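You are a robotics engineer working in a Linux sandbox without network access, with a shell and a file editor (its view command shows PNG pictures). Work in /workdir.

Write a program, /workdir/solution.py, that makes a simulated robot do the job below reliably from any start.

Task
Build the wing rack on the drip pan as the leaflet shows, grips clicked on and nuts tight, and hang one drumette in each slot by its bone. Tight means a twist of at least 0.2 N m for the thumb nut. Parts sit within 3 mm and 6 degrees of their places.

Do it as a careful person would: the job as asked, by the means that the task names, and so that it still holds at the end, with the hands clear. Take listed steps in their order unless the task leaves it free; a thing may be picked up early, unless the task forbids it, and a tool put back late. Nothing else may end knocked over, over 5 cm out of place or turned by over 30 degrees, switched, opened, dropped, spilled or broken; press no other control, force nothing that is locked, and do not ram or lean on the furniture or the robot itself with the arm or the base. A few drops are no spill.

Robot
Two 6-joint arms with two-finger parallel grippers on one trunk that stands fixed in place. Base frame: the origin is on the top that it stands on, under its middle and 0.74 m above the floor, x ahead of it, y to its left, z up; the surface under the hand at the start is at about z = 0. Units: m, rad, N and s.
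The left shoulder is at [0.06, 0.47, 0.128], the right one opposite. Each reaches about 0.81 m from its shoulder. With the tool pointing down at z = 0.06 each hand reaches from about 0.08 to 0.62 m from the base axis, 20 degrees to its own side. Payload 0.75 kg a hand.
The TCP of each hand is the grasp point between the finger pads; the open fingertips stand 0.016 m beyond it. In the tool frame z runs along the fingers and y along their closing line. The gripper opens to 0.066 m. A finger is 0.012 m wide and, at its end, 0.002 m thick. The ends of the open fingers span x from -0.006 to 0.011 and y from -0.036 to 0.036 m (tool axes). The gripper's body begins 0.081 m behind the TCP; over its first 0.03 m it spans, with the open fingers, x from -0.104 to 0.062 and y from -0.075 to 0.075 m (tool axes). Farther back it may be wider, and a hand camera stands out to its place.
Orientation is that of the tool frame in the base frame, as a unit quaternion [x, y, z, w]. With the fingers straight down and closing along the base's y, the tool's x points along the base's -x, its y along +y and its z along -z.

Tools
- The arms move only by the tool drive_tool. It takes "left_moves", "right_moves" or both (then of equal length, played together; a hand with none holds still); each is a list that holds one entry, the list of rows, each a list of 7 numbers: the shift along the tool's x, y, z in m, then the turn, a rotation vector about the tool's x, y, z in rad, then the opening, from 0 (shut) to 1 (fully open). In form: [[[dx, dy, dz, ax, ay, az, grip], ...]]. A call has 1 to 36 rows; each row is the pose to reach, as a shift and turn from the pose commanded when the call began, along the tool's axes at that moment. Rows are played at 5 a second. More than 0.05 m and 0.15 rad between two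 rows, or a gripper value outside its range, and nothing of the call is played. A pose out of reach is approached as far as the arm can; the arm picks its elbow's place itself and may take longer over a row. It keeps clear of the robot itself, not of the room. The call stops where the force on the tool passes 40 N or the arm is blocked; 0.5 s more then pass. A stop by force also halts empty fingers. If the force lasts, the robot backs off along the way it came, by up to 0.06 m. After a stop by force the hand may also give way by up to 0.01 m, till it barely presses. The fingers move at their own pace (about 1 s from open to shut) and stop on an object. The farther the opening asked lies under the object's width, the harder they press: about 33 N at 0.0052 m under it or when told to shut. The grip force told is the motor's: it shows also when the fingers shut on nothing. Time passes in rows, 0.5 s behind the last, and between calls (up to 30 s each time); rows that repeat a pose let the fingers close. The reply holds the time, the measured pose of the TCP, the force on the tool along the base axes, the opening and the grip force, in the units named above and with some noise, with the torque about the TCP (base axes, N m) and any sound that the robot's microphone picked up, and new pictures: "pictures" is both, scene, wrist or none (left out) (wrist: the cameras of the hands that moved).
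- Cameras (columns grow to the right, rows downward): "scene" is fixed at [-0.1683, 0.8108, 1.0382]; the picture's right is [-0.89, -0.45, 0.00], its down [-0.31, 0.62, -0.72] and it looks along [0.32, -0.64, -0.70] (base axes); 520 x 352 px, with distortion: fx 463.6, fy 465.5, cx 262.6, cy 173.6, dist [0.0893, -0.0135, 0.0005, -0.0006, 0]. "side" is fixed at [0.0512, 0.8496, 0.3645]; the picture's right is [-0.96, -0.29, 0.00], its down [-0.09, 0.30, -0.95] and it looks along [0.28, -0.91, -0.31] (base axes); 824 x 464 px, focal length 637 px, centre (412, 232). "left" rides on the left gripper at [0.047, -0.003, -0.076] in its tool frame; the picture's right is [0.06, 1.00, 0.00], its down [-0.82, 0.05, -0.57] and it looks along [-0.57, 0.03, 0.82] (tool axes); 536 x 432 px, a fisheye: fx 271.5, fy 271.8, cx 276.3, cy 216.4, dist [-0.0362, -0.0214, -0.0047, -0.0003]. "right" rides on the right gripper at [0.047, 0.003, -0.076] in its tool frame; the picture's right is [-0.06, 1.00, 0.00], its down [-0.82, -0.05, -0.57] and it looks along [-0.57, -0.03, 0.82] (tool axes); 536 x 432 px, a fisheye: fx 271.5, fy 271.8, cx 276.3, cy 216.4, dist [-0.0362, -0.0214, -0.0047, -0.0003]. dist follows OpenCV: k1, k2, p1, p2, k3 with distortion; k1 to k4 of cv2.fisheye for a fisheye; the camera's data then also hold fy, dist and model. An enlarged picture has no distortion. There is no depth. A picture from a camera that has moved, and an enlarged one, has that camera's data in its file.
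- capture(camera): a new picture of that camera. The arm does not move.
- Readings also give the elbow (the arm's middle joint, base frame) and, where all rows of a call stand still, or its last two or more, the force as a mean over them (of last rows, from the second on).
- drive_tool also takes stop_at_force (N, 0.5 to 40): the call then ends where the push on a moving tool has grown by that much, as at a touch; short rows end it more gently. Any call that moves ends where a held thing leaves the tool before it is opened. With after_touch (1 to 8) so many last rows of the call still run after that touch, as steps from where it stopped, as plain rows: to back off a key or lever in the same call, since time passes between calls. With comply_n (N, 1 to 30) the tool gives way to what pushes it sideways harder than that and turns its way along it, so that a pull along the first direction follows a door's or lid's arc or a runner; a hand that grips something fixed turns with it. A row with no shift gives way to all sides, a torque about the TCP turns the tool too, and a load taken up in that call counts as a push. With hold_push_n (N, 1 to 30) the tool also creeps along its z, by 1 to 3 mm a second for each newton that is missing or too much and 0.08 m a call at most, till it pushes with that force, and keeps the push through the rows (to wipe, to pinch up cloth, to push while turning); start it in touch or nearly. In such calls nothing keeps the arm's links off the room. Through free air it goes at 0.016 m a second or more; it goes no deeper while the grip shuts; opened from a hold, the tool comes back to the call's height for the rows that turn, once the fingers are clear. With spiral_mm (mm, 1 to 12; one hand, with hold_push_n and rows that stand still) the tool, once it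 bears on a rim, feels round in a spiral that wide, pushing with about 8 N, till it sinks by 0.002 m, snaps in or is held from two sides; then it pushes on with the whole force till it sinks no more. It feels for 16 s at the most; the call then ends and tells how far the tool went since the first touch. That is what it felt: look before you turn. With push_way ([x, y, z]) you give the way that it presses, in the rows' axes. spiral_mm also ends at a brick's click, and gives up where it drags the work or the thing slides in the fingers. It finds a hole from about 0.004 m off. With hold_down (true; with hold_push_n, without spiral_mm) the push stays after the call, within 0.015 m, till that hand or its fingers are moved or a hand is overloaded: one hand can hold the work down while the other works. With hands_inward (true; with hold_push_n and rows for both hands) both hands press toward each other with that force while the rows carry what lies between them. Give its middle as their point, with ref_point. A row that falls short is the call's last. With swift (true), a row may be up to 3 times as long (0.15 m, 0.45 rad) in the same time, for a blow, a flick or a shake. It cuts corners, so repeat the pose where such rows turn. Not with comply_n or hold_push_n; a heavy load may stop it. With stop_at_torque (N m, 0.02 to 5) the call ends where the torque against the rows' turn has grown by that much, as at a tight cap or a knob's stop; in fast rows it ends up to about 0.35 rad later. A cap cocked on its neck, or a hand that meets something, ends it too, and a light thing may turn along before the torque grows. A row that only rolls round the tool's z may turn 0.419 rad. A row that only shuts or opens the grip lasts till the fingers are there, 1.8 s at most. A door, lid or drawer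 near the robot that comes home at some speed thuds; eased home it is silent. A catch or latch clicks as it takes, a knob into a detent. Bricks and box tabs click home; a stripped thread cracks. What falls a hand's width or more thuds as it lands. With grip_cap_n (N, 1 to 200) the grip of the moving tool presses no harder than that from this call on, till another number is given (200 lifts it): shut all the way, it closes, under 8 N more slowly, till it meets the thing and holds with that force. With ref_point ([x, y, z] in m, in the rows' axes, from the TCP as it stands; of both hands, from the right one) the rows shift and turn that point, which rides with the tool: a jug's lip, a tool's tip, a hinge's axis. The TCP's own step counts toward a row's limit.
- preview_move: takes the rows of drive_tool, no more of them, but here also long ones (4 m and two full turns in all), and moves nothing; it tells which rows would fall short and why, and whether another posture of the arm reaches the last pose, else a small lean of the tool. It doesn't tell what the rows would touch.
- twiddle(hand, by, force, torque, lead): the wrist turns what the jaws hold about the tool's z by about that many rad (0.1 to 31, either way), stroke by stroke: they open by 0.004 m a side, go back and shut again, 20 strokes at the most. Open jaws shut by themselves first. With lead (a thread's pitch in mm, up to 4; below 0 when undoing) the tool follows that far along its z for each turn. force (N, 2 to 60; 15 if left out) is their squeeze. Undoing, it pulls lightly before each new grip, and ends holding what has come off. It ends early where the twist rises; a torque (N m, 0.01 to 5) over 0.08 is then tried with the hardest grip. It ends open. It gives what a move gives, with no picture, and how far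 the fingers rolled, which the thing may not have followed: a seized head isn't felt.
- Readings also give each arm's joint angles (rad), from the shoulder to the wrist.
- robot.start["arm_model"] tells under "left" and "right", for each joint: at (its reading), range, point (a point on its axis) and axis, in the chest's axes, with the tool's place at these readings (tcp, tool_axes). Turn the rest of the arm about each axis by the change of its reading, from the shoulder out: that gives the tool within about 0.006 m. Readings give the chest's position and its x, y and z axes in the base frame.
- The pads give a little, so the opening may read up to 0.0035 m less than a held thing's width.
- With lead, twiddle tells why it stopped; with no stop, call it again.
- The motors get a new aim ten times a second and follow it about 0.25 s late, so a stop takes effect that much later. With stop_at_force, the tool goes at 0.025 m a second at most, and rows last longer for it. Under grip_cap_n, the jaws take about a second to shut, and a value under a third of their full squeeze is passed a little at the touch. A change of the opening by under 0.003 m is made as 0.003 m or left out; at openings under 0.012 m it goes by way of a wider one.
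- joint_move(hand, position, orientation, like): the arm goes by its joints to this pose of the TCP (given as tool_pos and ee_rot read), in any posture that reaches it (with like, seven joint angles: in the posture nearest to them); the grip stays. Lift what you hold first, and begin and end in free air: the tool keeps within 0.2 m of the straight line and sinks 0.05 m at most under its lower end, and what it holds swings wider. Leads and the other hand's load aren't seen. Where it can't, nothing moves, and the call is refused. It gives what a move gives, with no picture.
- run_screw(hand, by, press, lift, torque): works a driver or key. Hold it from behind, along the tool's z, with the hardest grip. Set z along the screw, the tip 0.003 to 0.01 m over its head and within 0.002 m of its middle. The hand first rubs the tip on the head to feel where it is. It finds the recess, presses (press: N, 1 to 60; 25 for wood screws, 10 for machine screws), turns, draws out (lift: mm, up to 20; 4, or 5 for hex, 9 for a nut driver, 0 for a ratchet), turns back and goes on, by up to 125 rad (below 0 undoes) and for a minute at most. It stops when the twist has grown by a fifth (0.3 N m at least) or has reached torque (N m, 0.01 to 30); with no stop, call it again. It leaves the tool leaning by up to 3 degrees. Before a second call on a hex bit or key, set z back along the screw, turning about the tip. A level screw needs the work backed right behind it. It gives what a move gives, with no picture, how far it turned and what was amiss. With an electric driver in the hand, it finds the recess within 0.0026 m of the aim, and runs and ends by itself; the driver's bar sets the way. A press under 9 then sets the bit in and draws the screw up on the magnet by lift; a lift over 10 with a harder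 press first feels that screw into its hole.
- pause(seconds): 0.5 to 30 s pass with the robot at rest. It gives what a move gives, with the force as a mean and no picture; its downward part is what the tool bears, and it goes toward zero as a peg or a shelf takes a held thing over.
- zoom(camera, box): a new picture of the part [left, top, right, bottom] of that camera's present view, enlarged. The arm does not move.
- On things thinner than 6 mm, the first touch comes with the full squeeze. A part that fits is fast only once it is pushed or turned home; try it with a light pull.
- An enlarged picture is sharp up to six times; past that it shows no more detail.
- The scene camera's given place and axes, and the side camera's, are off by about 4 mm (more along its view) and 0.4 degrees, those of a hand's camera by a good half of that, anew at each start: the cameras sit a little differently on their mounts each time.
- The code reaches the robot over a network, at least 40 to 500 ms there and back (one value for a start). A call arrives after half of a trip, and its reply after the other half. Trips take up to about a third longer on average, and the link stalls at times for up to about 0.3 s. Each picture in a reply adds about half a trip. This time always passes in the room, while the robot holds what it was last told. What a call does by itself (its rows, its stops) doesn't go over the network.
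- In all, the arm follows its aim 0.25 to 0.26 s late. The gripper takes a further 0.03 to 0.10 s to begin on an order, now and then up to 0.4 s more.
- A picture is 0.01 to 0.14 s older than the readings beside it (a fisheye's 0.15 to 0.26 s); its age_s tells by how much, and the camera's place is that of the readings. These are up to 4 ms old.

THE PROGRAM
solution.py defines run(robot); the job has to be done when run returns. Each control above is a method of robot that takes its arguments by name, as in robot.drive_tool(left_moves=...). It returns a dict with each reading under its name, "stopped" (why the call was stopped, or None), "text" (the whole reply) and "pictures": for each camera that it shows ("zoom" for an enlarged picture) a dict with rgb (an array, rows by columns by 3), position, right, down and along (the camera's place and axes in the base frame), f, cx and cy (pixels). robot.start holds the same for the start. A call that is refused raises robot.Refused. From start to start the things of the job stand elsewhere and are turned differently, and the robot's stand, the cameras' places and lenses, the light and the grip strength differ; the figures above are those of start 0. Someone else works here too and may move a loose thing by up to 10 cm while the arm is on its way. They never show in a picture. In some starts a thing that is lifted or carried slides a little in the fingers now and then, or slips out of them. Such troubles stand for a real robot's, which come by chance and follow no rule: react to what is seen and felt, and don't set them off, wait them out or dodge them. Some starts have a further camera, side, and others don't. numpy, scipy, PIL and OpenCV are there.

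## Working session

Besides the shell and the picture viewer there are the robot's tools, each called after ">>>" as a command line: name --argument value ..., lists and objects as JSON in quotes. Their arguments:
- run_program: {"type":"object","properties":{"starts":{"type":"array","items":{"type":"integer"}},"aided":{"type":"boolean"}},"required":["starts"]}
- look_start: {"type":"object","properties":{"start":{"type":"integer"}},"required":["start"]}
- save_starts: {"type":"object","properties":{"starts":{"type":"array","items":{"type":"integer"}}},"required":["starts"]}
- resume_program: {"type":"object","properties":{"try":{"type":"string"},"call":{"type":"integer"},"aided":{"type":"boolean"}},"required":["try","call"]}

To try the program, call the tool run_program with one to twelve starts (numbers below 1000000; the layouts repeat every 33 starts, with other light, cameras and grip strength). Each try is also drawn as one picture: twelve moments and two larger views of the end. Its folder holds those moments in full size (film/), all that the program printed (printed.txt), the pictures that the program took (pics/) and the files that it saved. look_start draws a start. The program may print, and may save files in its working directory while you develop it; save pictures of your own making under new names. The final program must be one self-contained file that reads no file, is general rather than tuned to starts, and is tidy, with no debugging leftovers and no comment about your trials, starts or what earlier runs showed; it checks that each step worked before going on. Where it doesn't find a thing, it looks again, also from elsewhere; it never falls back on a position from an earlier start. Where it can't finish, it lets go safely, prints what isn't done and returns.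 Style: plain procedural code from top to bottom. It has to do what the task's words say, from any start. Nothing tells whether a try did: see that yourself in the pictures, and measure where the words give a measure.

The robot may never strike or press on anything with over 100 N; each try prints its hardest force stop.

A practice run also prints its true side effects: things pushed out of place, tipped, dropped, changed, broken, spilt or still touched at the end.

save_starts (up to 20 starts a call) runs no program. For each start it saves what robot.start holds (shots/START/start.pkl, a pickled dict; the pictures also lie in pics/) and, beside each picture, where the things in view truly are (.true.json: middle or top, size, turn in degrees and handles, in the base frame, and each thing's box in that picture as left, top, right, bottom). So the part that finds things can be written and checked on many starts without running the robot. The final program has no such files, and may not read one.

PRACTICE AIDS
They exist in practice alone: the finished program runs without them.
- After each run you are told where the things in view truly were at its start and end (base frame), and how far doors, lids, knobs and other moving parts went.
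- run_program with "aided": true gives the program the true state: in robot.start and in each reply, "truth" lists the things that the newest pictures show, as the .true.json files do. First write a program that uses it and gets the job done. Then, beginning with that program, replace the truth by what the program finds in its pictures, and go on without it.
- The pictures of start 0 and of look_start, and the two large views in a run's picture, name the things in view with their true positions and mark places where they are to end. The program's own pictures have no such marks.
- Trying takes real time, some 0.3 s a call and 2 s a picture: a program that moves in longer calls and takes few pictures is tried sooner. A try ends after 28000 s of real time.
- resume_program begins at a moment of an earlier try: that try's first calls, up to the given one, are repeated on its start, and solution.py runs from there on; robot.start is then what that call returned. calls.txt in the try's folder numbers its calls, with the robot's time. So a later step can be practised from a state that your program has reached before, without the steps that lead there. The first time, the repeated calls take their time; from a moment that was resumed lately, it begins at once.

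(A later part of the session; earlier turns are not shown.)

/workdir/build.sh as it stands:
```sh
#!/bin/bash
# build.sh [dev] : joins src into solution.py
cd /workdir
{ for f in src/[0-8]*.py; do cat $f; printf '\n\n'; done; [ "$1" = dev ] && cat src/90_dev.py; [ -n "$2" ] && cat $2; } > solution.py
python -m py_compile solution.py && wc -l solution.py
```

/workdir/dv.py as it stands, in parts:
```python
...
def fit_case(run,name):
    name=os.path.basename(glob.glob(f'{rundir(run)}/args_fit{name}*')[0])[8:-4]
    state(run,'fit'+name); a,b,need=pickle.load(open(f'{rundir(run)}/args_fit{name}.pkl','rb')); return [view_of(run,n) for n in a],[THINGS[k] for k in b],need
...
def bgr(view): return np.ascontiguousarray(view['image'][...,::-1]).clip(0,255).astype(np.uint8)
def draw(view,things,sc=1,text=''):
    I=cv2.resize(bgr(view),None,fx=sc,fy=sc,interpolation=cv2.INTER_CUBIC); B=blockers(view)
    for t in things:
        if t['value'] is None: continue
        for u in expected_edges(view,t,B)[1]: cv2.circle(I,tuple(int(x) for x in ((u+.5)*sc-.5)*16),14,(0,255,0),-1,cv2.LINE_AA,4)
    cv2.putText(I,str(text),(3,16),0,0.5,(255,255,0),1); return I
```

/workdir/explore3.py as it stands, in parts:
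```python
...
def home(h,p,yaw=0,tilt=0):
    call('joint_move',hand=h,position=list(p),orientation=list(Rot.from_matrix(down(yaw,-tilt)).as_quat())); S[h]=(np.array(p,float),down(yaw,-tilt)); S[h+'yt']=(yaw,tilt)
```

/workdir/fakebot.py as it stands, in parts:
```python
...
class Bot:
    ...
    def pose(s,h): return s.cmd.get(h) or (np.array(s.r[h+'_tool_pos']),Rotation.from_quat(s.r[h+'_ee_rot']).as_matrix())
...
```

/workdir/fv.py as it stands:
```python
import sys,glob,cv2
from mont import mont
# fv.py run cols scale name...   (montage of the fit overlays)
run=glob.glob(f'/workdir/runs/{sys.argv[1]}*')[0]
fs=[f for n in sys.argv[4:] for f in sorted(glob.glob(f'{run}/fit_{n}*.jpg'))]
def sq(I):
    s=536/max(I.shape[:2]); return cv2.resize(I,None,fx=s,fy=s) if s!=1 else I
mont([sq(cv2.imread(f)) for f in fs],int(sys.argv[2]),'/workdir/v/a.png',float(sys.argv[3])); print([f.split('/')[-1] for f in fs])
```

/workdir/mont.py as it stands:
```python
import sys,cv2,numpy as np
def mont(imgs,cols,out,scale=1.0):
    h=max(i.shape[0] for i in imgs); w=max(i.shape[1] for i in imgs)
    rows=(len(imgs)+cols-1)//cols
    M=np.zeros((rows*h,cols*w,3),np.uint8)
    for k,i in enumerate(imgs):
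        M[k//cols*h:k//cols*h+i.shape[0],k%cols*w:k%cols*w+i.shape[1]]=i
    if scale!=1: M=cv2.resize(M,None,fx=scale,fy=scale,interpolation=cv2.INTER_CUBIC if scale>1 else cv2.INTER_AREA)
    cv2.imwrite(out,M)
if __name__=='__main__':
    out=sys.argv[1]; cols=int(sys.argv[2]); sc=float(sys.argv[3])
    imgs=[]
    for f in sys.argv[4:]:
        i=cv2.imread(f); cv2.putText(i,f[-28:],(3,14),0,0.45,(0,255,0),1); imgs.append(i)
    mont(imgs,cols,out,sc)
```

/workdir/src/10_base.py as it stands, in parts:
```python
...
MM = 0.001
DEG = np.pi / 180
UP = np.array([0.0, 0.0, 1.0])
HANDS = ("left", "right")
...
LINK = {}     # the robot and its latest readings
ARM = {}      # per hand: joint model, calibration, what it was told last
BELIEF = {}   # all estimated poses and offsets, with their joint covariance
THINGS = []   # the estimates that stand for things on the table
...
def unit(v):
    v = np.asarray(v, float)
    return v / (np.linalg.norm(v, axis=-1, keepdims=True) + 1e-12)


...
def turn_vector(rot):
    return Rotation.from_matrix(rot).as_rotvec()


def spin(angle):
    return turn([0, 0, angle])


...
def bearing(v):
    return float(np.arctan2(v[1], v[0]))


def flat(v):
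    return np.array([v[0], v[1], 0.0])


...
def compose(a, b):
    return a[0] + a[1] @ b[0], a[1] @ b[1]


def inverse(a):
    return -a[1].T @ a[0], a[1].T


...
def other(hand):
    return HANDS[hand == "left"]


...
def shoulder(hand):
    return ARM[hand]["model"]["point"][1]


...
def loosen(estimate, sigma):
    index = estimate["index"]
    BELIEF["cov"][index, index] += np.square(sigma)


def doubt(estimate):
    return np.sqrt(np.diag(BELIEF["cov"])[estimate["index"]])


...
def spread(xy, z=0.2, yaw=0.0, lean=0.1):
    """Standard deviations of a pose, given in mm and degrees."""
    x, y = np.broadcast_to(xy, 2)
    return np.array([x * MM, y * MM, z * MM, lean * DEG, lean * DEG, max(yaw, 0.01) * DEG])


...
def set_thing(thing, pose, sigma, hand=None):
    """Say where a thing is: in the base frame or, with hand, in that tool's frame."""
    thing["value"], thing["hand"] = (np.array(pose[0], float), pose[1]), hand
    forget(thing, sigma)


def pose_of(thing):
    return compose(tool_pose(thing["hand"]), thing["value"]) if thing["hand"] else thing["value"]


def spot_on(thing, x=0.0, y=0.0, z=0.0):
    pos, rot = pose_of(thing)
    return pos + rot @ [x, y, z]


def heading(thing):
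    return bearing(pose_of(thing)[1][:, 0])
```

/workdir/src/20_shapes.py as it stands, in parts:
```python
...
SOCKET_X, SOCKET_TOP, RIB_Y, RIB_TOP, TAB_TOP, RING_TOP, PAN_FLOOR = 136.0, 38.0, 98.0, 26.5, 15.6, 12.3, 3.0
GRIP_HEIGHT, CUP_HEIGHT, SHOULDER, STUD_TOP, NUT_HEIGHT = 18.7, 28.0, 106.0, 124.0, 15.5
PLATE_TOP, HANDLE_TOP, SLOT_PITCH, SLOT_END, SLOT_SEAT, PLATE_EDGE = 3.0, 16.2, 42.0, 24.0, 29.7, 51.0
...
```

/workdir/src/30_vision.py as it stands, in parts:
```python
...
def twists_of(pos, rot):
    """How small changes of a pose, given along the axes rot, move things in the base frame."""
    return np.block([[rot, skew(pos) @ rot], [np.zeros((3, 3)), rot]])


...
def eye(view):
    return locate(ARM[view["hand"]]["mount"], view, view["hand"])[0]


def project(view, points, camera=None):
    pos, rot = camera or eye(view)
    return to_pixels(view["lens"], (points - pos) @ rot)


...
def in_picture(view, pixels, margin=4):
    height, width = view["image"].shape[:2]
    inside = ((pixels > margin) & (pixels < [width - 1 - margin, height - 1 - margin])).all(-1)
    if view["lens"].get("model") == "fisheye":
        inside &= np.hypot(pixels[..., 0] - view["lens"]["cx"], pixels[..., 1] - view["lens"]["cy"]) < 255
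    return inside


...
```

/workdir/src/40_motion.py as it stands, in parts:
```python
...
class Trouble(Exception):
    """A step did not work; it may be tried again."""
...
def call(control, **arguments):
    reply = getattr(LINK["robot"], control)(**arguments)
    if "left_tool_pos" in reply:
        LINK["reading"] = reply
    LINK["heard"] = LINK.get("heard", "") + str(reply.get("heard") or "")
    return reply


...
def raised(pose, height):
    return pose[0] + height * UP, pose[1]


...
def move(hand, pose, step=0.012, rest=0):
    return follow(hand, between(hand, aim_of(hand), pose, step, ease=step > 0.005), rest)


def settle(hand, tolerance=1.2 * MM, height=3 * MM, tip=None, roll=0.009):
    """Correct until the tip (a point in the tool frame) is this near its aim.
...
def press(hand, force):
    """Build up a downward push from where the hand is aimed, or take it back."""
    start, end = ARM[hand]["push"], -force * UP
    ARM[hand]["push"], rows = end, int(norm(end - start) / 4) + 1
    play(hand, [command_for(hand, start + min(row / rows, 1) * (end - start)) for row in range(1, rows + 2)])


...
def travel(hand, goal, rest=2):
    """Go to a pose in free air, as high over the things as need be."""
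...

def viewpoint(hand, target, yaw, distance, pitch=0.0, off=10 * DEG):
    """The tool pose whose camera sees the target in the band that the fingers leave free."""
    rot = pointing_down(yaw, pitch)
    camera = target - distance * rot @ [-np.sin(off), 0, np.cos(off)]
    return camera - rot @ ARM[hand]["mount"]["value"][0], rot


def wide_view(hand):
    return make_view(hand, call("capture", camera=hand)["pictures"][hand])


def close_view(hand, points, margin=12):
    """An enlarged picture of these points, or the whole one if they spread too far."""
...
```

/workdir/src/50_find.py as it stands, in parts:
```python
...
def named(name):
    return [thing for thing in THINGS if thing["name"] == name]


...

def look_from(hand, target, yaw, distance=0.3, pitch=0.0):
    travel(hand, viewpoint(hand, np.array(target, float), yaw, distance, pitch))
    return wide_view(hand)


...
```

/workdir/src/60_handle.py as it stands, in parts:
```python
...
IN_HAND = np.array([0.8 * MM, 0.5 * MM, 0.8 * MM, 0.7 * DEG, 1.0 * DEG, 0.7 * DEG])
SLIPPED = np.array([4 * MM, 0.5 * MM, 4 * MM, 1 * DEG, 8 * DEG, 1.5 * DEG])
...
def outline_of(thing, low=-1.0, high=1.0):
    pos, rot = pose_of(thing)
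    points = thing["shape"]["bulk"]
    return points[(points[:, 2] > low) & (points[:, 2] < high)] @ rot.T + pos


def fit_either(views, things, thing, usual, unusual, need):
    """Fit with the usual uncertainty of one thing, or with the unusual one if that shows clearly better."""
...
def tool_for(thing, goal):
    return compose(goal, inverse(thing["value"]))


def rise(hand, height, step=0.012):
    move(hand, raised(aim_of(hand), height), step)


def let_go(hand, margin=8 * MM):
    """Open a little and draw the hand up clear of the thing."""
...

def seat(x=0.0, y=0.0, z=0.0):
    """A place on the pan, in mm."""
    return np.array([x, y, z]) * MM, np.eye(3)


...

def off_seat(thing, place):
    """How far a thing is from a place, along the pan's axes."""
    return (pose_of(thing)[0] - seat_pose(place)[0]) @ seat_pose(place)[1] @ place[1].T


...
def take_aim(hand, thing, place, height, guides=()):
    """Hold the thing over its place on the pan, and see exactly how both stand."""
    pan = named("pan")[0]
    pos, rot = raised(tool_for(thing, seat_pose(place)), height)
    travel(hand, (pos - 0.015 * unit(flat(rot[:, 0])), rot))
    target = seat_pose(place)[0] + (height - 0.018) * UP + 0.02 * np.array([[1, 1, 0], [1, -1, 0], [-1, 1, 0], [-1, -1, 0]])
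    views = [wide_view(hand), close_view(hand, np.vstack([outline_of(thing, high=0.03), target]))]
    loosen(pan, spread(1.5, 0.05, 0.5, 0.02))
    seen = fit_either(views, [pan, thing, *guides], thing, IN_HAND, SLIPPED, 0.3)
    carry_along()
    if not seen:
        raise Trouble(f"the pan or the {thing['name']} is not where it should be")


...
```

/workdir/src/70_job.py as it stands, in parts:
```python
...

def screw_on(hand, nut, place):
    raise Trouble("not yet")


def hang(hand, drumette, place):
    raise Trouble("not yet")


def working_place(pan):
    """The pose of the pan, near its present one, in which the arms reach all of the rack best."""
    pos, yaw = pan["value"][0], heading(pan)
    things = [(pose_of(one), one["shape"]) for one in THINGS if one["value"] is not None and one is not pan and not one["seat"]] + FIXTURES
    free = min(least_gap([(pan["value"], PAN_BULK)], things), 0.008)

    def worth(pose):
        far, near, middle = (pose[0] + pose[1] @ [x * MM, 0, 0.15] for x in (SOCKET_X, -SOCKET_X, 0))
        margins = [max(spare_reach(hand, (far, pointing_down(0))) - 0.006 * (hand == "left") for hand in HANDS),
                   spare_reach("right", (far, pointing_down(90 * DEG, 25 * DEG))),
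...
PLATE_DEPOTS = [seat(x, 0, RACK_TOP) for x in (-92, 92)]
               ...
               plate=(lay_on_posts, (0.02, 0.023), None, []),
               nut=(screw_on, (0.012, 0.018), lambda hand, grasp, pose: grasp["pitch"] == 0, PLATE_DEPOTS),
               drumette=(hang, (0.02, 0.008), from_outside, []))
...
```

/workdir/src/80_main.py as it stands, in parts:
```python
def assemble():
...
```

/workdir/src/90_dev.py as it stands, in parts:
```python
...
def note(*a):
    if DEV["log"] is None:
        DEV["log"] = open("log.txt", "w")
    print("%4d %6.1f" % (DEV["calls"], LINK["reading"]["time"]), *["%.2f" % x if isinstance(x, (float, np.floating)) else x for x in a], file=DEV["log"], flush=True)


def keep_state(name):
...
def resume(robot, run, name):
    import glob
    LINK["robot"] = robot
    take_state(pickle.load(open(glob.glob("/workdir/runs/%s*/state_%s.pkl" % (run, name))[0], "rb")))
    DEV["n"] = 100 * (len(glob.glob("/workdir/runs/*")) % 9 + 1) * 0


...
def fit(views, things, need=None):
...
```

>>> resume_program --try "015_start0" --call 222

```text
start 0: the program ran to its end; ended at 596 s after 155 calls; force stops 0; side effects: rack comb is still touched; picture: runs/017_start0/film.png
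truly, at the start (base frame, m): drip pan middle [0.373, -0.04, 0.019], turned -90.0 degrees; steam cup middle [0.094, -0.151, 0.014], turned -116.0 degrees; rack post middle [0.416, -0.235, 0.07], turned -93.0 degrees; rack post middle [0.504, -0.24, 0.07], turned -93.0 degrees; slotted rack plate middle [0.321, 0.145, 0.03], turned -90.0 degrees; glazed drumette middle [0.192, 0.358, 0.047], turned 104.0 degrees; glazed drumette middle [0.207, 0.298, 0.047], turned 171.0 degrees; glazed drumette middle [0.256, 0.374, 0.047], turned -122.0 degrees; glazed drumette middle [0.272, 0.314, 0.047], turned -55.0 degrees; glazed drumette middle [0.321, 0.391, 0.047], turned 12.0 degrees; glazed drumette middle [0.336, 0.331, 0.047], turned 79.0 degrees; glazed drumette middle [0.285, -0.425, 0.047], turned 144.0 degrees; glazed drumette middle [0.309, -0.482, 0.047], turned -149.0 degrees; glazed drumette middle [0.346, -0.4, 0.047], turned -82.0 degrees; glazed drumette middle [0.371, -0.456, 0.047], turned -15.0 degrees; glazed drumette middle [0.407, -0.373, 0.047], turned 52.0 degrees
truly, at the end (base frame, m): drip pan middle [0.26, -0.046, 0.019], turned -89.0 degrees; steam cup middle [0.261, -0.047, 0.018], turned -146.0 degrees; rack post middle [0.396, -0.044, 0.066], turned 1.0 degrees; rack post middle [0.124, -0.049, 0.066], turned 1.0 degrees; slotted rack plate middle [0.254, -0.043, 0.15], turned -87.0 degrees; glazed drumette middle [0.192, 0.358, 0.047], turned 104.0 degrees; glazed drumette middle [0.207, 0.298, 0.047], turned 171.0 degrees; glazed drumette middle [0.256, 0.374, 0.047], turned -122.0 degrees; glazed drumette middle [0.272, 0.314, 0.047], turned -55.0 degrees; glazed drumette middle [0.321, 0.391, 0.047], turned 12.0 degrees; glazed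 drumette middle [0.336, 0.331, 0.047], turned 79.0 degrees; glazed drumette middle [0.285, -0.425, 0.047], turned 144.0 degrees; glazed drumette middle [0.309, -0.482, 0.047], turned -149.0 degrees; glazed drumette middle [0.346, -0.4, 0.047], turned -82.0 degrees; glazed drumette middle [0.371, -0.456, 0.047], turned -15.0 degrees; glazed drumette middle [0.407, -0.373, 0.047], turned 52.0 degrees
Traceback (most recent call last):
  File "solution.py", line 1777, in run
    _run(robot)
    ~~~~^^^^^^^
  File "solution.py", line 1785, in _run
    assemble()
    ~~~~~~~~^^
  File "solution.py", line 1672, in assemble
    step(*details)
    ~~~~^^^^^^^^^^
  File "solution.py", line 1648, in install
    fit_in(hand, thing, goal)
    ~~~~~~^^^^^^^^^^^^^^^^^^^
  File "solution.py", line 1534, in lay_on_posts
    lower_into(hand, plate, place, (STUD_TOP - SHOULDER) * MM, 5, roll=0.003)
    ~~~~~~~~~~^^^^^^^^^^^^^^^^^^^^^^^^^^^^^^^^^^^^^^^^^^^^^^^^^^^^^^^^^^^^^^^
  File "solution.py", line 1477, in lower_into
    raise Trouble(f"the {thing['name']} does not go into its place")
<run_path>.Trouble: the plate does not go into its place
```

```bash
cd /workdir && cut -c1-220 runs/017_start0/log.txt | head -80
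```

```text
 222  369.7 STEP steam cup
 222  369.7 plan cup right cost 0.19 {'pitch': 0, 'offset': 0, 'opening': 0.062} to [0. 0. 3.] from [  88.6 -151.2    0. ]
 225  379.3 either cup [73.3 73.3]
 225  379.3 fit 001_1 cup 0.73 d[-0.2 -0.  -0.4] r[ 0.2 -0.1 -0. ] 
 230  386.6 take cup miss [0.1 0.8 0.2] width 43.70 force 33.10 moved [-1.2 -1.6 -0.4]
 231  388.0 state holding
 234  394.5 either cup [58.9 58.9]
 234  394.5 fit 003_2 pan 0.74 d[1.1 0.7 0. ] r[-0.  -0.  -0.5] cup 0.59 d[0.6 0.9 0.1] r[ 0.4 -0.1 -0. ] 
 243  406.1 enter cup miss [-0.3 -0.2 -0.5] off [-1.  -1.   1.5] depth 9.30
 245  407.9 home cup off [-0.6 -0.6  1.2] [0.2, 1.2, 10.1]
 251  413.7 fit 005_3 pan 0.71 d[-0.2  0.2 -0. ] r[-0.  -0.  -0.2] cup 0.60 d[0.6 0.2 1.6] r[ 0.8 -0.3 -0. ] 
 251  413.7 seated cup [0.9 0.  1.6] lean [ 0.8 -0.3  0.2]
 251  413.7 state steam_cup
 251  413.7 STEP room to work
 251  413.7 working place [255.  -44.3   0. ] 0.00 14.50 from [373.8 -34.3  -0.1] -2.00
 253  416.3 fit 006_4 pan 0.68 d[ 0.3 -0.1  0. ] r[-0.   0.   0.1] 
 258  424.2 take pan miss [ 0.7  0.5 -0.3] width 55.10 force 33.20 moved [0.5 0.4 0.4]
 258  424.2 slide [-120.   -11.2    0. ] 1.97
 259  429.5 slide [-14.4   4.    0. ] 1.53
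 260  431.1 slide [-0.9  1.5  0. ] 0.50
 266  439.1 fit 007_5 pan 0.69 d[-1.  -1.2 -0.1] r[-0.1 -0.   1.6] 
 266  439.1 state room_to_work
 266  439.1 STEP post 1
 266  439.1 plan post right cost 0.03 {'pitch': 10, 'offset': 0, 'opening': 0.034} to [-136.    0.    3.] from [ 498.  -240.3    9.2]
 268  442.4 either post [52.1 52.2]
 268  442.4 fit 008_6 post 0.52 d[ 0.2  0.1 -0.4] r[ 0.1 -0.2 -0.9] 
 272  448.9 take post miss [-0.2 -0.   0.6] width 15.20 force 32.80 moved [-0.1 -0.2 -1.2]
 273  450.7 state holding
 276  458.7 either post [68.6 68.8]
 276  458.7 fit 010_7 pan 0.65 d[ 0.1 -0.  -0.1] r[-0.  -0.  -0.1] post 0.69 d[-0.3  1.2  1.4] r[-0.1 -0.2  0.5] 
 279  463.6 enter post miss [-0.1  0.5  1.1] off [-1.6 -2.9 24.7] depth 35.00
 281  466.9 home post off [-1.3 -1.7 -0.3] [-0.4, 1.5, 19.3]
 287  474.0 fit 012_8 pan 0.66 d[ 0.3 -0.  -0. ] r[-0.   0.   0.1] post 0.61 d[ 0.6 -0.1 -1.6] r[-0.6 -0.3  0. ] 
 287  474.0 seated post [ 0.3  0.3 -1.6] lean [-0.6 -0.4 -0.1]
 287  474.0 state post_1
 287  474.0 STEP post 2
 287  474.0 plan post right cost 0.10 {'pitch': 10, 'offset': 0, 'opening': 0.034} to [136.   0.   3.] from [ 410.  -236.2    8.7]
 289  478.5 either post [54.7 54. ]
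 289  478.5 fit 013_9 post 0.55 d[0.1 0.4 0.5] r[-0.  -0.3 -1.5] 
 293  484.9 take post miss [-0.3  0.5  0.8] width 15.20 force 33.30 moved [ 0.2 -0.4 -1.4]
 294  486.7 state holding
 297  492.6 either post [63.9 64.3]
 297  492.6 fit 015_10 pan 0.65 d[-0.4  0.4  0. ] r[-0. -0.  0.] post 0.62 d[0.3 1.  2.2] r[-0.1  0.4  0.3] 
 307  504.6 enter post miss [-0.5 -0.2  0.3] off [ 1.6 -1.1 34.6] depth 35.00
 312  508.9 either post [64.9 64.8]
 312  508.9 fit 017_11 pan 0.66 d[-0.2  0.1  0. ] r[-0. -0.  0.] post 0.65 d[-0.6  0.1 -0. ] r[-0.  -0.4  0.1] 
 315  513.9 enter post miss [ 0.  -0.3 -0.6] off [-1.3 -0.9 29.5] depth 35.00
 317  517.2 home post off [-0.7 -1.1  0. ] [-1.1, 2.2, 17.1]
 323  524.4 fit 019_12 pan 0.61 d[-0.5  0.1  0. ] r[-0.  -0.1 -0.1] post 0.57 d[-0.6 -0.3 -0.8] r[-0.6  0.2  0.1] 
 323  524.4 seated post [-0.1 -0.2 -1. ] lean [-0.6  0.2  0.1]
 323  524.4 state post_2
 323  524.4 STEP plate
 323  524.4 plan plate left cost 1.08 {'pitch': 0, 'offset': 0, 'opening': 0.024} to [  0.   0. 109.] from [315.3 143.4  21. ]
 326  532.7 either plate [67.6 67.7]
 326  532.7 fit 020_13 plate 0.68 d[-0.1  0.1 -0.3] r[-0.1 -0.2  0. ] 
 329  537.4 take plate miss [ 0.3 -0.8  0.5] width 5.60 force 32.60 moved [-0.6  0.6 -1. ]
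 330  539.0 state holding
 333  544.5 either plate [67.2 67.2]
 333  544.5 fit 022_14 pan 0.48 d[0.8 0.5 0. ] r[-0.   0.   0.6] plate 0.67 d[-0.5  0.5 -0.2] r[ 0.5 -0.2  0.1] 
 342  555.8 enter plate miss [ 0.1 -0.   1.8] off [-0.4  1.5 20. ] depth 18.00
 347  560.1 either plate [66. 66.]
 347  560.1 fit 024_15 pan 0.61 d[-0.3  1.3  0.1] r[-0. -0.  1.] plate 0.66 d[ 0.  0. -0.] r[-0.1  0.4 -0. ] 
 351  566.1 enter plate miss [-0.1 -0.2  1.7] off [-0.5  1.7 12.1] depth 18.00
 353  568.4 home plate off [-1.3 -0.2 11.6] [2.6, -4.2, 9.7]
 358  573.1 either plate [68.7 68.5]
 358  573.1 fit 026_16 pan 0.51 d[-4.3  0.1  0.1] r[-0.  -0.   0.3] plate 0.69 d[-0.4 -0.   0.2] r[-0.2 -3.3  0.2] 
 364  581.1 enter plate miss [ 0.2 -0.4 -0.8] off [ 0.1 -0.3 19.7] depth 18.00
 369  585.5 either plate [67.2 67.3]
 369  585.5 fit 028_17 pan 0.58 d[-0.   0.4  0. ] r[-0.   0.   0.1] plate 0.67 d[ 0.   0.  -0.1] r[ 0.   0.1 -0.2] 
 375  593.5 enter plate miss [ 0.3 -0.2  0. ] off [-0.8  0.3 19.7] depth 18.00
 377  596.1 Traceback (most recent call last):
  File "solution.py", line 1777, in run
    _run(robot)
    ~~~~^^^^^^^
  File "solution.py", line 1785, in _run
    assemble()
    ~~~~~~~~^^
  File "solution.py", line 1672, in assemble
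    step(*details)
    ~~~~^^^^^^^^^^
```

View /workdir/runs/017_start0/film.png

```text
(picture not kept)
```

```bash
cd /workdir && python fv.py 017 2 1.1 022 026
```

```text
['fit_022_14_021.jpg', 'fit_022_14_022.jpg', 'fit_026_16_025.jpg', 'fit_026_16_026.jpg']
```

View /workdir/v/a.png

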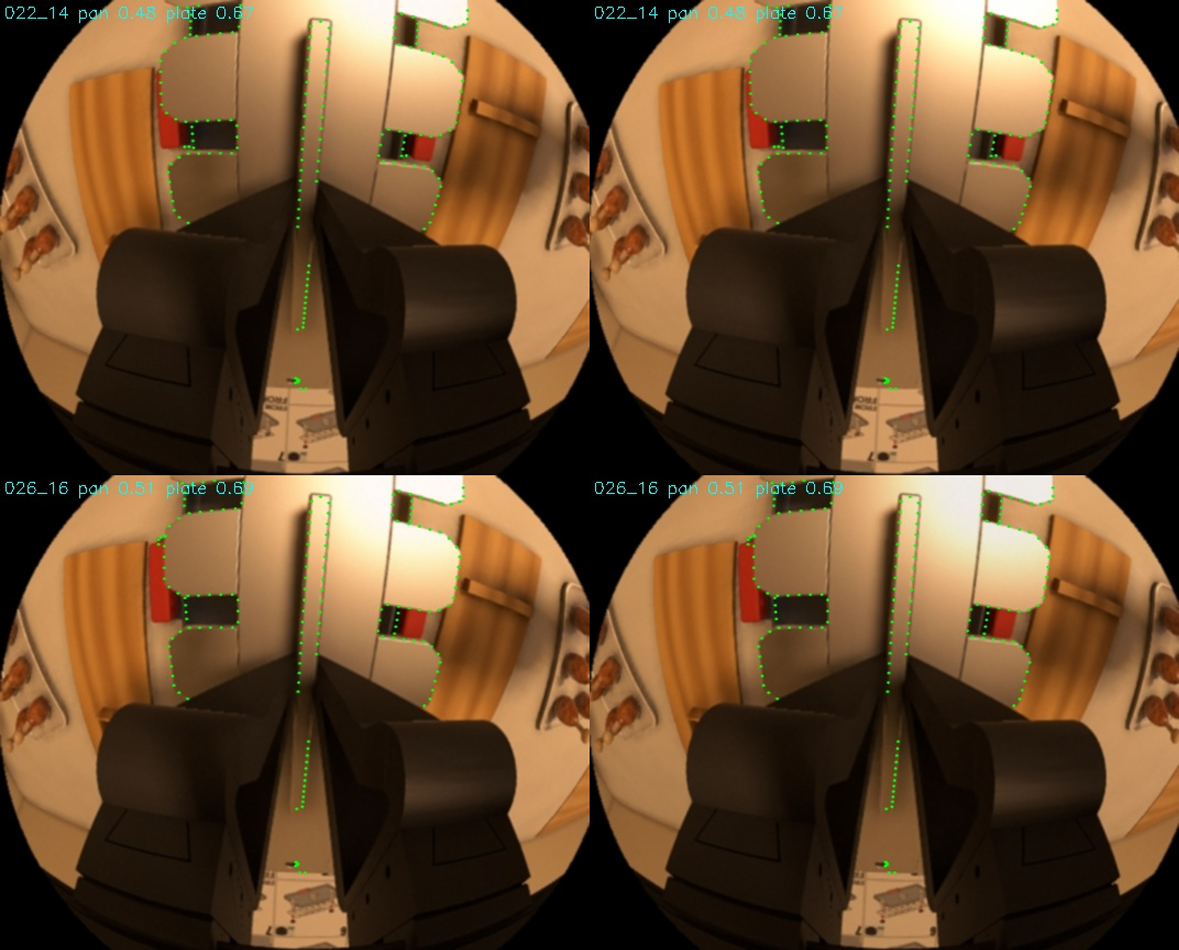

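```bash
cd /workdir && cat > t40.py <<'E'
from dv import *
views,things,need=fit_case('017','022')
fit(views,things,need)
I=draw(views[0],things,4)
a=I[4*200:4*400,4*200:4*340]; b=cv2.resize(bgr(views[0]),None,fx=4,fy=4,interpolation=cv2.INTER_CUBIC)[4*200:4*400,4*200:4*340]
b=(255*(b/255.)**0.6).astype(np.uint8)
cv2.imwrite('v/a.png',np.hstack([a,b]))
pl=things[1]; print(pl['value'][0]*1000, turn_vector(pl['value'][1]@np.diag([-1,1,-1.]))/DEG, doubt(pl)*1000)
for h in HANDS:
    m=ARM[h]['mount']['value']; g=ARM[h]['given_mount']; print(h,(m[0]-g[0])*1000,turn_vector(m[1]@g[1].T)/DEG,doubt(ARM[h]['mount'])*1000, ARM[h]['offsets']['value']/DEG,doubt(ARM[h]['offsets'])/DEG)
E
python t40.py
```

```text
[ 2.26  0.46 20.27] [ 0.45 -0.1   0.09] [0.17 0.16 0.35 2.77 2.4  4.26]
left [ 3.15 -0.15 -2.73] [ 0.01 -0.16 -0.07] [0.22 0.28 0.33 0.79 0.83 4.11] [-0.42 -0.12 -0.01  1.28  1.41  1.78] [0.04 0.07 0.12 0.04 0.09 0.24]
right [-0.08 -0.14  0.01] [ 0.   -0.   -0.14] [0.21 0.25 0.27 0.71 0.79 3.93] [-0.11 -0.07  0.02 -0.23  2.21  1.29] [0.04 0.07 0.11 0.04 0.09 0.23]
```

View /workdir/v/a.png

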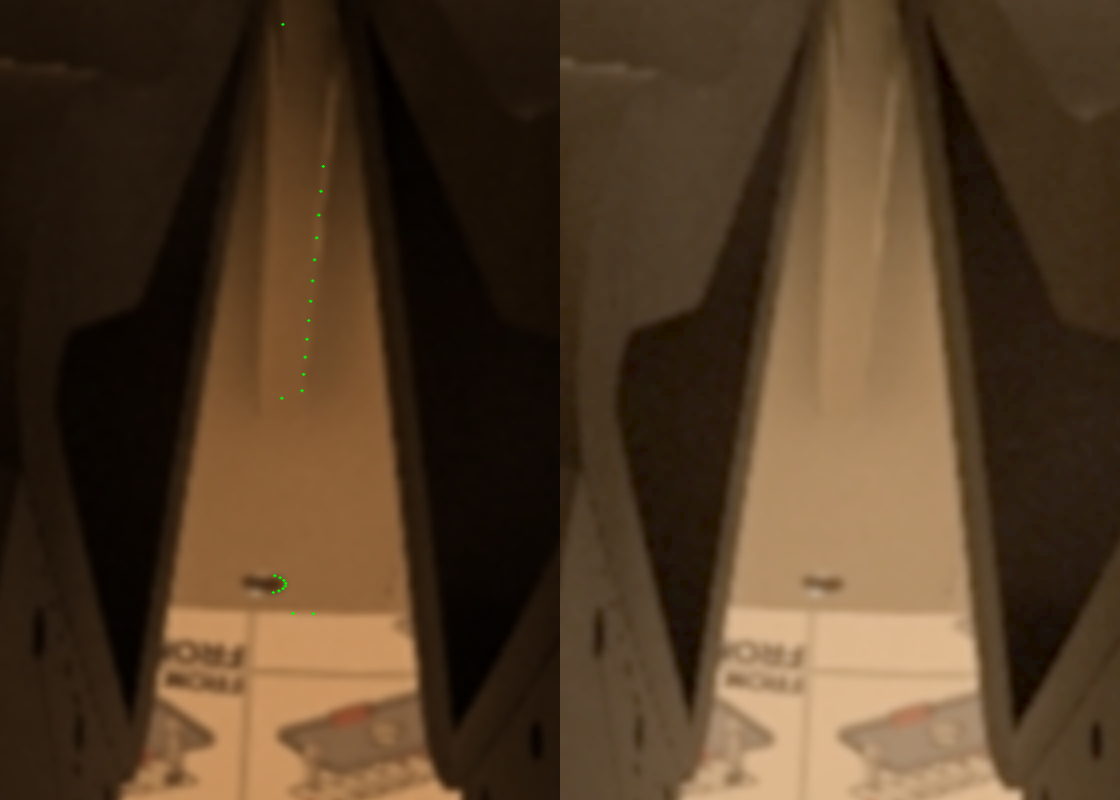

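```bash
cd /workdir && python - <<'E'
p='src/60_handle.py'; s=open(p).read()
a=s.index("def seat(x=0.0"); 
s=s[:a]+'''# ---------------------------------------------------------------- places on the pan

# how far a fitted part may stand from its drawn place
SEAT_PLAY = dict(grip=spread(0.7, 0.5, 1, 1), cup=spread(0.7, 0.5, 0, 0.2), post=spread(0.25, 0.6, 0.7, 0.5),
                 plate=spread(1, 0.7, 0.4, 0.3), nut=spread(1, 1, 0, 0.5), drumette=spread(2, 1.5, 0, 3))


def seat(x=0.0, y=0.0, z=0.0):
    """A place on the pan, in mm."""
    return np.array([x, y, z]) * MM, np.eye(3)


def seat_pose(place):
    return compose(named("pan")[0]["value"], place)


def seated(name):
    return [thing for thing in named(name) if thing["seat"]]


def carry_along(shift=0.0):
    """Allow for a shift of the pan by so many mm, and put the fitted parts where that leaves them."""
    pan, cov = named("pan")[0], BELIEF["cov"]
    loosen(pan, spread(shift, 0.03 * shift, shift / 3, 0.01 * shift))
    for thing in THINGS:
        if thing["seat"] and not thing["hand"]:
            thing["value"] = seat_pose(thing["seat"])
            lever = twists_of(pan["value"][0] - thing["value"][0], np.eye(3))
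            cov[thing["index"], :] = lever @ cov[pan["index"], :]
            cov[:, thing["index"]] = cov[:, pan["index"]] @ lever.T
            loosen(thing, SEAT_PLAY[thing["name"]])


def guides_for(name):
    """The fitted parts that bear this kind."""
    return seated("post") if name in ("plate", "nut") else seated("plate") if name == "drumette" else []


def target(name, place):
    """The pose of a place, as the parts that bear this kind truly stand."""
    pos, rot = seat_pose(place)
    guides, pan = guides_for(name), named("pan")[0]
    if len(guides) == 1:
        return compose(guides[0]["value"], compose(inverse(guides[0]["seat"]), place))
    if len(guides) == 2:
        near, far = sorted((spot_on(post, z=(STUD_TOP - 2) * MM) for post in guides), key=lambda tip: tip[0])
        stud = near + (0.5 + place[0][0] / (2 * SOCKET_X * MM)) * (far - near)
        return flat(stud) + pos * UP, spin(bearing(far - near) - heading(pan)) @ rot
    return pos, rot


def off_target(thing, place):
    """How far a thing is from a place, along the pan's axes."""
    return (pose_of(thing)[0] - target(thing["name"], place)[0]) @ named("pan")[0]["value"][1]


def side_views(hand):
    """Both ends of the rack, seen from beside it."""
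    views = []
    for x in (-90, 90):
        middle = seat_pose(seat(x, 0, 90))[0]
        views.append(look_from(hand, middle, bearing(middle - shoulder(hand)), 0.23, 30 * DEG, 25 * DEG))
        for post in seated("post"):
            if in_picture(views[-1 - len(views[1:]) % 3], project(views[0], spot_on(post, z=0.1))) or True:
                views.append(close_view(hand, np.vstack([outline_of(post, low=0.07), spot_on(post, z=0.15)]), 25))
    return views


def take_aim(hand, thing, place, height):
    """Hold the thing over its place on the pan, and see exactly how both stand."""
    name, pan = thing["name"], named("pan")[0]
    pos, rot = raised(tool_for(thing, target(name, place)), height)
    if name == "plate":
        travel(hand, (pos, rot))
        views = [wide_view(hand)] + side_views(other(hand))
    else:
        travel(hand, (pos - 0.015 * unit(flat(rot[:, 0])), rot))
        patch = seat_pose(place)[0] + (height - 0.018) * UP + 0.02 * np.array([[1, 1, 0], [1, -1, 0], [-1, 1, 0], [-1, -1, 0]])
        views = [wide_view(hand), close_view(hand, np.vstack([outline_of(thing, high=0.03), patch]))]
    carry_along(1.5)
    if not fit_either(views, [thing, pan, *guides_for(name)], thing, IN_HAND, SLIPPED, 0.3):
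        raise Trouble(f"the pan or the {name} is not where it should be")


def lower_into(hand, thing, place, depth, force, roll=0.009):
    """Lower the held thing into its place, which it enters at this height over its seat, and press it home."""
    for _ in range(4):
        take_aim(hand, thing, place, depth + 0.018)
        goal = tool_for(thing, target(thing["name"], place))
        move(hand, raised(goal, depth + 0.004), 0.006)
        miss = settle(hand, 0.6 * MM, 2 * MM, thing["value"][0], roll)
        move(hand, raised(goal, depth - 0.005), 0.003)
        press(hand, 4)
        note("enter", thing["name"], "miss", miss * 1000, "off", off_target(thing, place) * 1000, "depth", depth * 1000, "turn", turn_vector(pose_of(thing)[1] @ target(thing["name"], place)[1].T) / DEG)
        if off_target(thing, place)[2] < depth - 0.003:
            move(hand, goal, 0.005)
            press(hand, force)
            note("home", thing["name"], "off", off_target(thing, place) * 1000, LINK["reading"][hand + "_ft_force"])
            if off_target(thing, place)[2] < 0.003:
                return
        press(hand, 0)
        move(hand, raised(goal, depth + 0.01), 0.005)
    raise Trouble(f"the {thing['name']} does not go into its place")


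def set_down(hand, thing, place):
    take_aim(hand, thing, place, 0.03)
    move(hand, raised(tool_for(thing, seat_pose(place)), 0.004), 0.008)
    settle(hand, 1.5 * MM)
    rise(hand, -0.004, 0.003)
    press(hand, 3)
    let_go(hand)
'''
s=s.replace('''        for post in seated("post"):
            if in_picture(views[-1 - len(views[1:]) % 3], project(views[0], spot_on(post, z=0.1))) or True:
                views.append(close_view(hand, np.vstack([outline_of(post, low=0.07), spot_on(post, z=0.15)]), 25))
''','''        views += [close_view(hand, np.vstack([outline_of(post, low=0.07), spot_on(post, z=0.15)]), 25) for post in seated("post")]
''')
open(p,'w').write(s)
p='src/50_find.py'; s=open(p).read()
s=s.replace('''def look_from(hand, target, yaw, distance=0.3, pitch=0.0):
    travel(hand, viewpoint(hand, np.array(target, float), yaw, distance, pitch))''','''def look_from(hand, point, yaw, distance=0.3, pitch=0.0, off=10 * DEG):
    travel(hand, viewpoint(hand, np.array(point, float), yaw, distance, pitch, off))''')
open(p,'w').write(s)
p='src/40_motion.py'; s=open(p).read()
s=s.replace("def viewpoint(hand, target, yaw, distance, pitch=0.0, off=10 * DEG):","def viewpoint(hand, point, yaw, distance, pitch, off):").replace("sees the target in the band that the fingers leave free","sees the point so far off the fingers' direction").replace("camera = target - distance","camera = point - distance")
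open(p,'w').write(s)
p='src/70_job.py'; s=open(p).read()
s=s.replace('''    loosen(pan, spread(1.5, 0.05, 0.5, 0.02))
    set_thing(thing, seat_pose(place),''','''    carry_along(1.5)
    set_thing(thing, target(name, place),''').replace("off_seat","off_target")
s=s.replace('''def screw_on(hand, nut, place):
    raise Trouble("not yet")
''','''def screw_on(hand, nut, place):
    depth = (STUD_TOP - SHOULDER - PLATE_TOP) * MM
    take_aim(hand, nut, place, depth + 0.022)
    goal = tool_for(nut, target("nut", place))
    move(hand, raised(goal, depth + 0.004), 0.006)
    miss = settle(hand, 0.5 * MM, 2 * MM, nut["value"][0])
    move(hand, raised(goal, depth - 0.004), 0.003)
    press(hand, 3)
    note("enter nut miss", miss * 1000, "off", off_target(nut, place) * 1000, nut["value"][0] * 1000)
    keep_state("nut_set")
    close_view(hand, outline_of(nut), 30)
    for _ in range(5):
        reply = call("twiddle", hand=hand, by=31, lead=1, torque=0.3)
        note("twiddle off", off_target(nut, place) * 1000, {k: v for k, v in reply.items() if not k.startswith((other(hand), "chest", "text", "pictures"))})
        close_view(hand, outline_of(nut), 30)
    raise Trouble("not yet")
''')
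s=s.replace('''nut=(screw_on, (0.012, 0.018), lambda hand, grasp, pose: grasp["pitch"] == 0, PLATE_DEPOTS),''','''nut=(screw_on, (0.012, 0.018), lambda hand, grasp, pose: grasp["pitch"] == 0 and pose[1][0, 0] < -0.8, PLATE_DEPOTS),''')
open(p,'w').write(s)
E
cat > x.py <<'E'
def _run(robot):
    resume(robot, "017", "post_2")
    assemble()
E
./build.sh dev x.py
```

```text
1847 solution.py
```

>>> resume_program --try "017_start0" --call 323

```text
start 0: the program ran to its end; ended at 640 s after 98 calls; force stops 0; side effects: rack comb is still touched; picture: runs/018_start0/film.png
truly, at the start (base frame, m): drip pan middle [0.373, -0.04, 0.019], turned -90.0 degrees; steam cup middle [0.094, -0.151, 0.014], turned -116.0 degrees; rack post middle [0.416, -0.235, 0.07], turned -93.0 degrees; rack post middle [0.504, -0.24, 0.07], turned -93.0 degrees; slotted rack plate middle [0.321, 0.145, 0.03], turned -90.0 degrees; glazed drumette middle [0.192, 0.358, 0.047], turned 104.0 degrees; glazed drumette middle [0.207, 0.298, 0.047], turned 171.0 degrees; glazed drumette middle [0.256, 0.374, 0.047], turned -122.0 degrees; glazed drumette middle [0.272, 0.314, 0.047], turned -55.0 degrees; glazed drumette middle [0.321, 0.391, 0.047], turned 12.0 degrees; glazed drumette middle [0.336, 0.331, 0.047], turned 79.0 degrees; glazed drumette middle [0.285, -0.425, 0.047], turned 144.0 degrees; glazed drumette middle [0.309, -0.482, 0.047], turned -149.0 degrees; glazed drumette middle [0.346, -0.4, 0.047], turned -82.0 degrees; glazed drumette middle [0.371, -0.456, 0.047], turned -15.0 degrees; glazed drumette middle [0.407, -0.373, 0.047], turned 52.0 degrees
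truly, at the end (base frame, m): drip pan middle [0.26, -0.047, 0.019], turned -89.0 degrees; steam cup middle [0.261, -0.047, 0.018], turned -146.0 degrees; rack post middle [0.396, -0.044, 0.066], turned 1.0 degrees; rack post middle [0.124, -0.049, 0.066], turned 1.0 degrees; slotted rack plate middle [0.266, -0.042, 0.139], turned -88.0 degrees; glazed drumette middle [0.192, 0.358, 0.047], turned 104.0 degrees; glazed drumette middle [0.207, 0.298, 0.047], turned 171.0 degrees; glazed drumette middle [0.256, 0.374, 0.047], turned -122.0 degrees; glazed drumette middle [0.272, 0.314, 0.047], turned -55.0 degrees; glazed drumette middle [0.321, 0.391, 0.047], turned 12.0 degrees; glazed drumette middle [0.336, 0.331, 0.047], turned 79.0 degrees; glazed drumette middle [0.285, -0.425, 0.047], turned 144.0 degrees; glazed drumette middle [0.309, -0.482, 0.047], turned -149.0 degrees; glazed drumette middle [0.346, -0.4, 0.047], turned -82.0 degrees; glazed drumette middle [0.371, -0.456, 0.047], turned -15.0 degrees; glazed drumette middle [0.407, -0.373, 0.047], turned 52.0 degrees
Traceback (most recent call last):
  File "solution.py", line 1839, in run
    _run(robot)
    ~~~~^^^^^^^
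  File "solution.py", line 1847, in _run
    assemble()
    ~~~~~~~~^^
  File "solution.py", line 1734, in assemble
    step(*details)
    ~~~~^^^^^^^^^^
  File "solution.py", line 1710, in install
    fit_in(hand, thing, goal)
    ~~~~~~^^^^^^^^^^^^^^^^^^^
  File "solution.py", line 1582, in lay_on_posts
    lower_into(hand, plate, place, (STUD_TOP - SHOULDER) * MM, 5, roll=0.003)
    ~~~~~~~~~~^^^^^^^^^^^^^^^^^^^^^^^^^^^^^^^^^^^^^^^^^^^^^^^^^^^^^^^^^^^^^^^
  File "solution.py", line 1525, in lower_into
    raise Trouble(f"the {thing['name']} does not go into its place")
<run_path>.Trouble: the plate does not go into its place
```

```bash
cd /workdir && cut -c1-280 runs/018_start0/log.txt | head -24; python fv.py 018 4 0.7 008
```

```text
 323  524.4 STEP plate
 323  524.4 plan plate left cost 1.08 {'pitch': 0, 'offset': 0, 'opening': 0.024} to [  0.   0. 109.] from [315.3 143.4  21. ]
 326  532.5 either plate [67.2 67.2]
 326  532.5 fit 001_1 plate 0.67 d[ 0.1  0.1 -0.4] r[-0.1 -0.2  0. ] 
 329  537.1 take plate miss [-0.  -0.4 -0.1] width 5.60 force 32.60 moved [-0.2  0.4 -0.4]
 330  538.7 state holding
 340  550.9 either plate [56.  56.1]
 340  550.9 fit 008_2 plate 0.56 d[-0.4  0.4 -0.4] r[ 0.3 -0.4  0.2] pan 0.63 d[ 1. -1.  0.] r[-0.  -0.   0.1] post 0.42 d[ 1.2 -0.9 -0.6] r[-0.4  0.3  0.2] post 0.58 d[ 1.  -1.3  0.9] r[-0.2 -0.1  0.9] 
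 350  564.2 enter plate miss [-0.2 -0.4 -0.3] off [-0.8 -1.  20.5] depth 18.00 turn [-1.3 -0.1  0.1]
 362  573.8 either plate [58.4 58.3]
 362  573.8 fit 015_3 plate 0.58 d[ 0.   0.1 -0.1] r[-0.   0.  -0.1] pan 0.62 d[ 0.1  0.1 -0. ] r[ 0.  -0.   0.1] post 0.57 d[0.4 0.4 0.4] r[-0.9  0.8  0.4] post 0.52 d[ 0.1 -0.  -0.5] r[ 0.4 -0.   0.2] 
 373  588.1 enter plate miss [-5.6 -2.7  2. ] off [ 4.4  1.6 19.6] depth 18.00 turn [-0.7 -0.4  0.6]
 385  598.1 either plate [58.4 58.3]
 385  598.1 fit 022_4 plate 0.58 d[ 0.   0.  -0.1] r[0.  0.1 0. ] pan 0.63 d[ 0.1  0.3 -0. ] r[-0.  -0.   0.1] post 0.53 d[ 0.3  0.6 -0.7] r[-0.7  0.6  0.4] post 0.56 d[0.1 0.3 0.7] r[-0.5 -0.2  0.7] 
 396  613.0 enter plate miss [-4.6 -1.1 -0.3] off [ 1.5  0.7 20. ] depth 18.00 turn [-1.1 -0.6  0.9]
 408  622.8 either plate [59.4 59.5]
 408  622.8 fit 029_5 plate 0.59 d[0.  0.  0.1] r[-0.1  0.5 -0. ] pan 0.61 d[ 0.   0.2 -0. ] r[-0. -0. -0.] post 0.58 d[0.3 0.2 0.3] r[-0.9  0.8  0.5] post 0.55 d[0.  0.5 0.8] r[-0.3 -0.2  0.6] 
 419  637.2 enter plate miss [-7.  -2.5  1.9] off [ 5.8  0.4 19.8] depth 18.00 turn [-1.2 -0.7  0.4]
 421  639.9 Traceback (most recent call last):
  File "solution.py", line 1839, in run
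    _run(robot)
    ~~~~^^^^^^^
  File "solution.py", line 1847, in _run
    assemble()
['fit_008_2_002.jpg', 'fit_008_2_003.jpg', 'fit_008_2_004.jpg', 'fit_008_2_005.jpg', 'fit_008_2_006.jpg', 'fit_008_2_007.jpg', 'fit_008_2_008.jpg']
```

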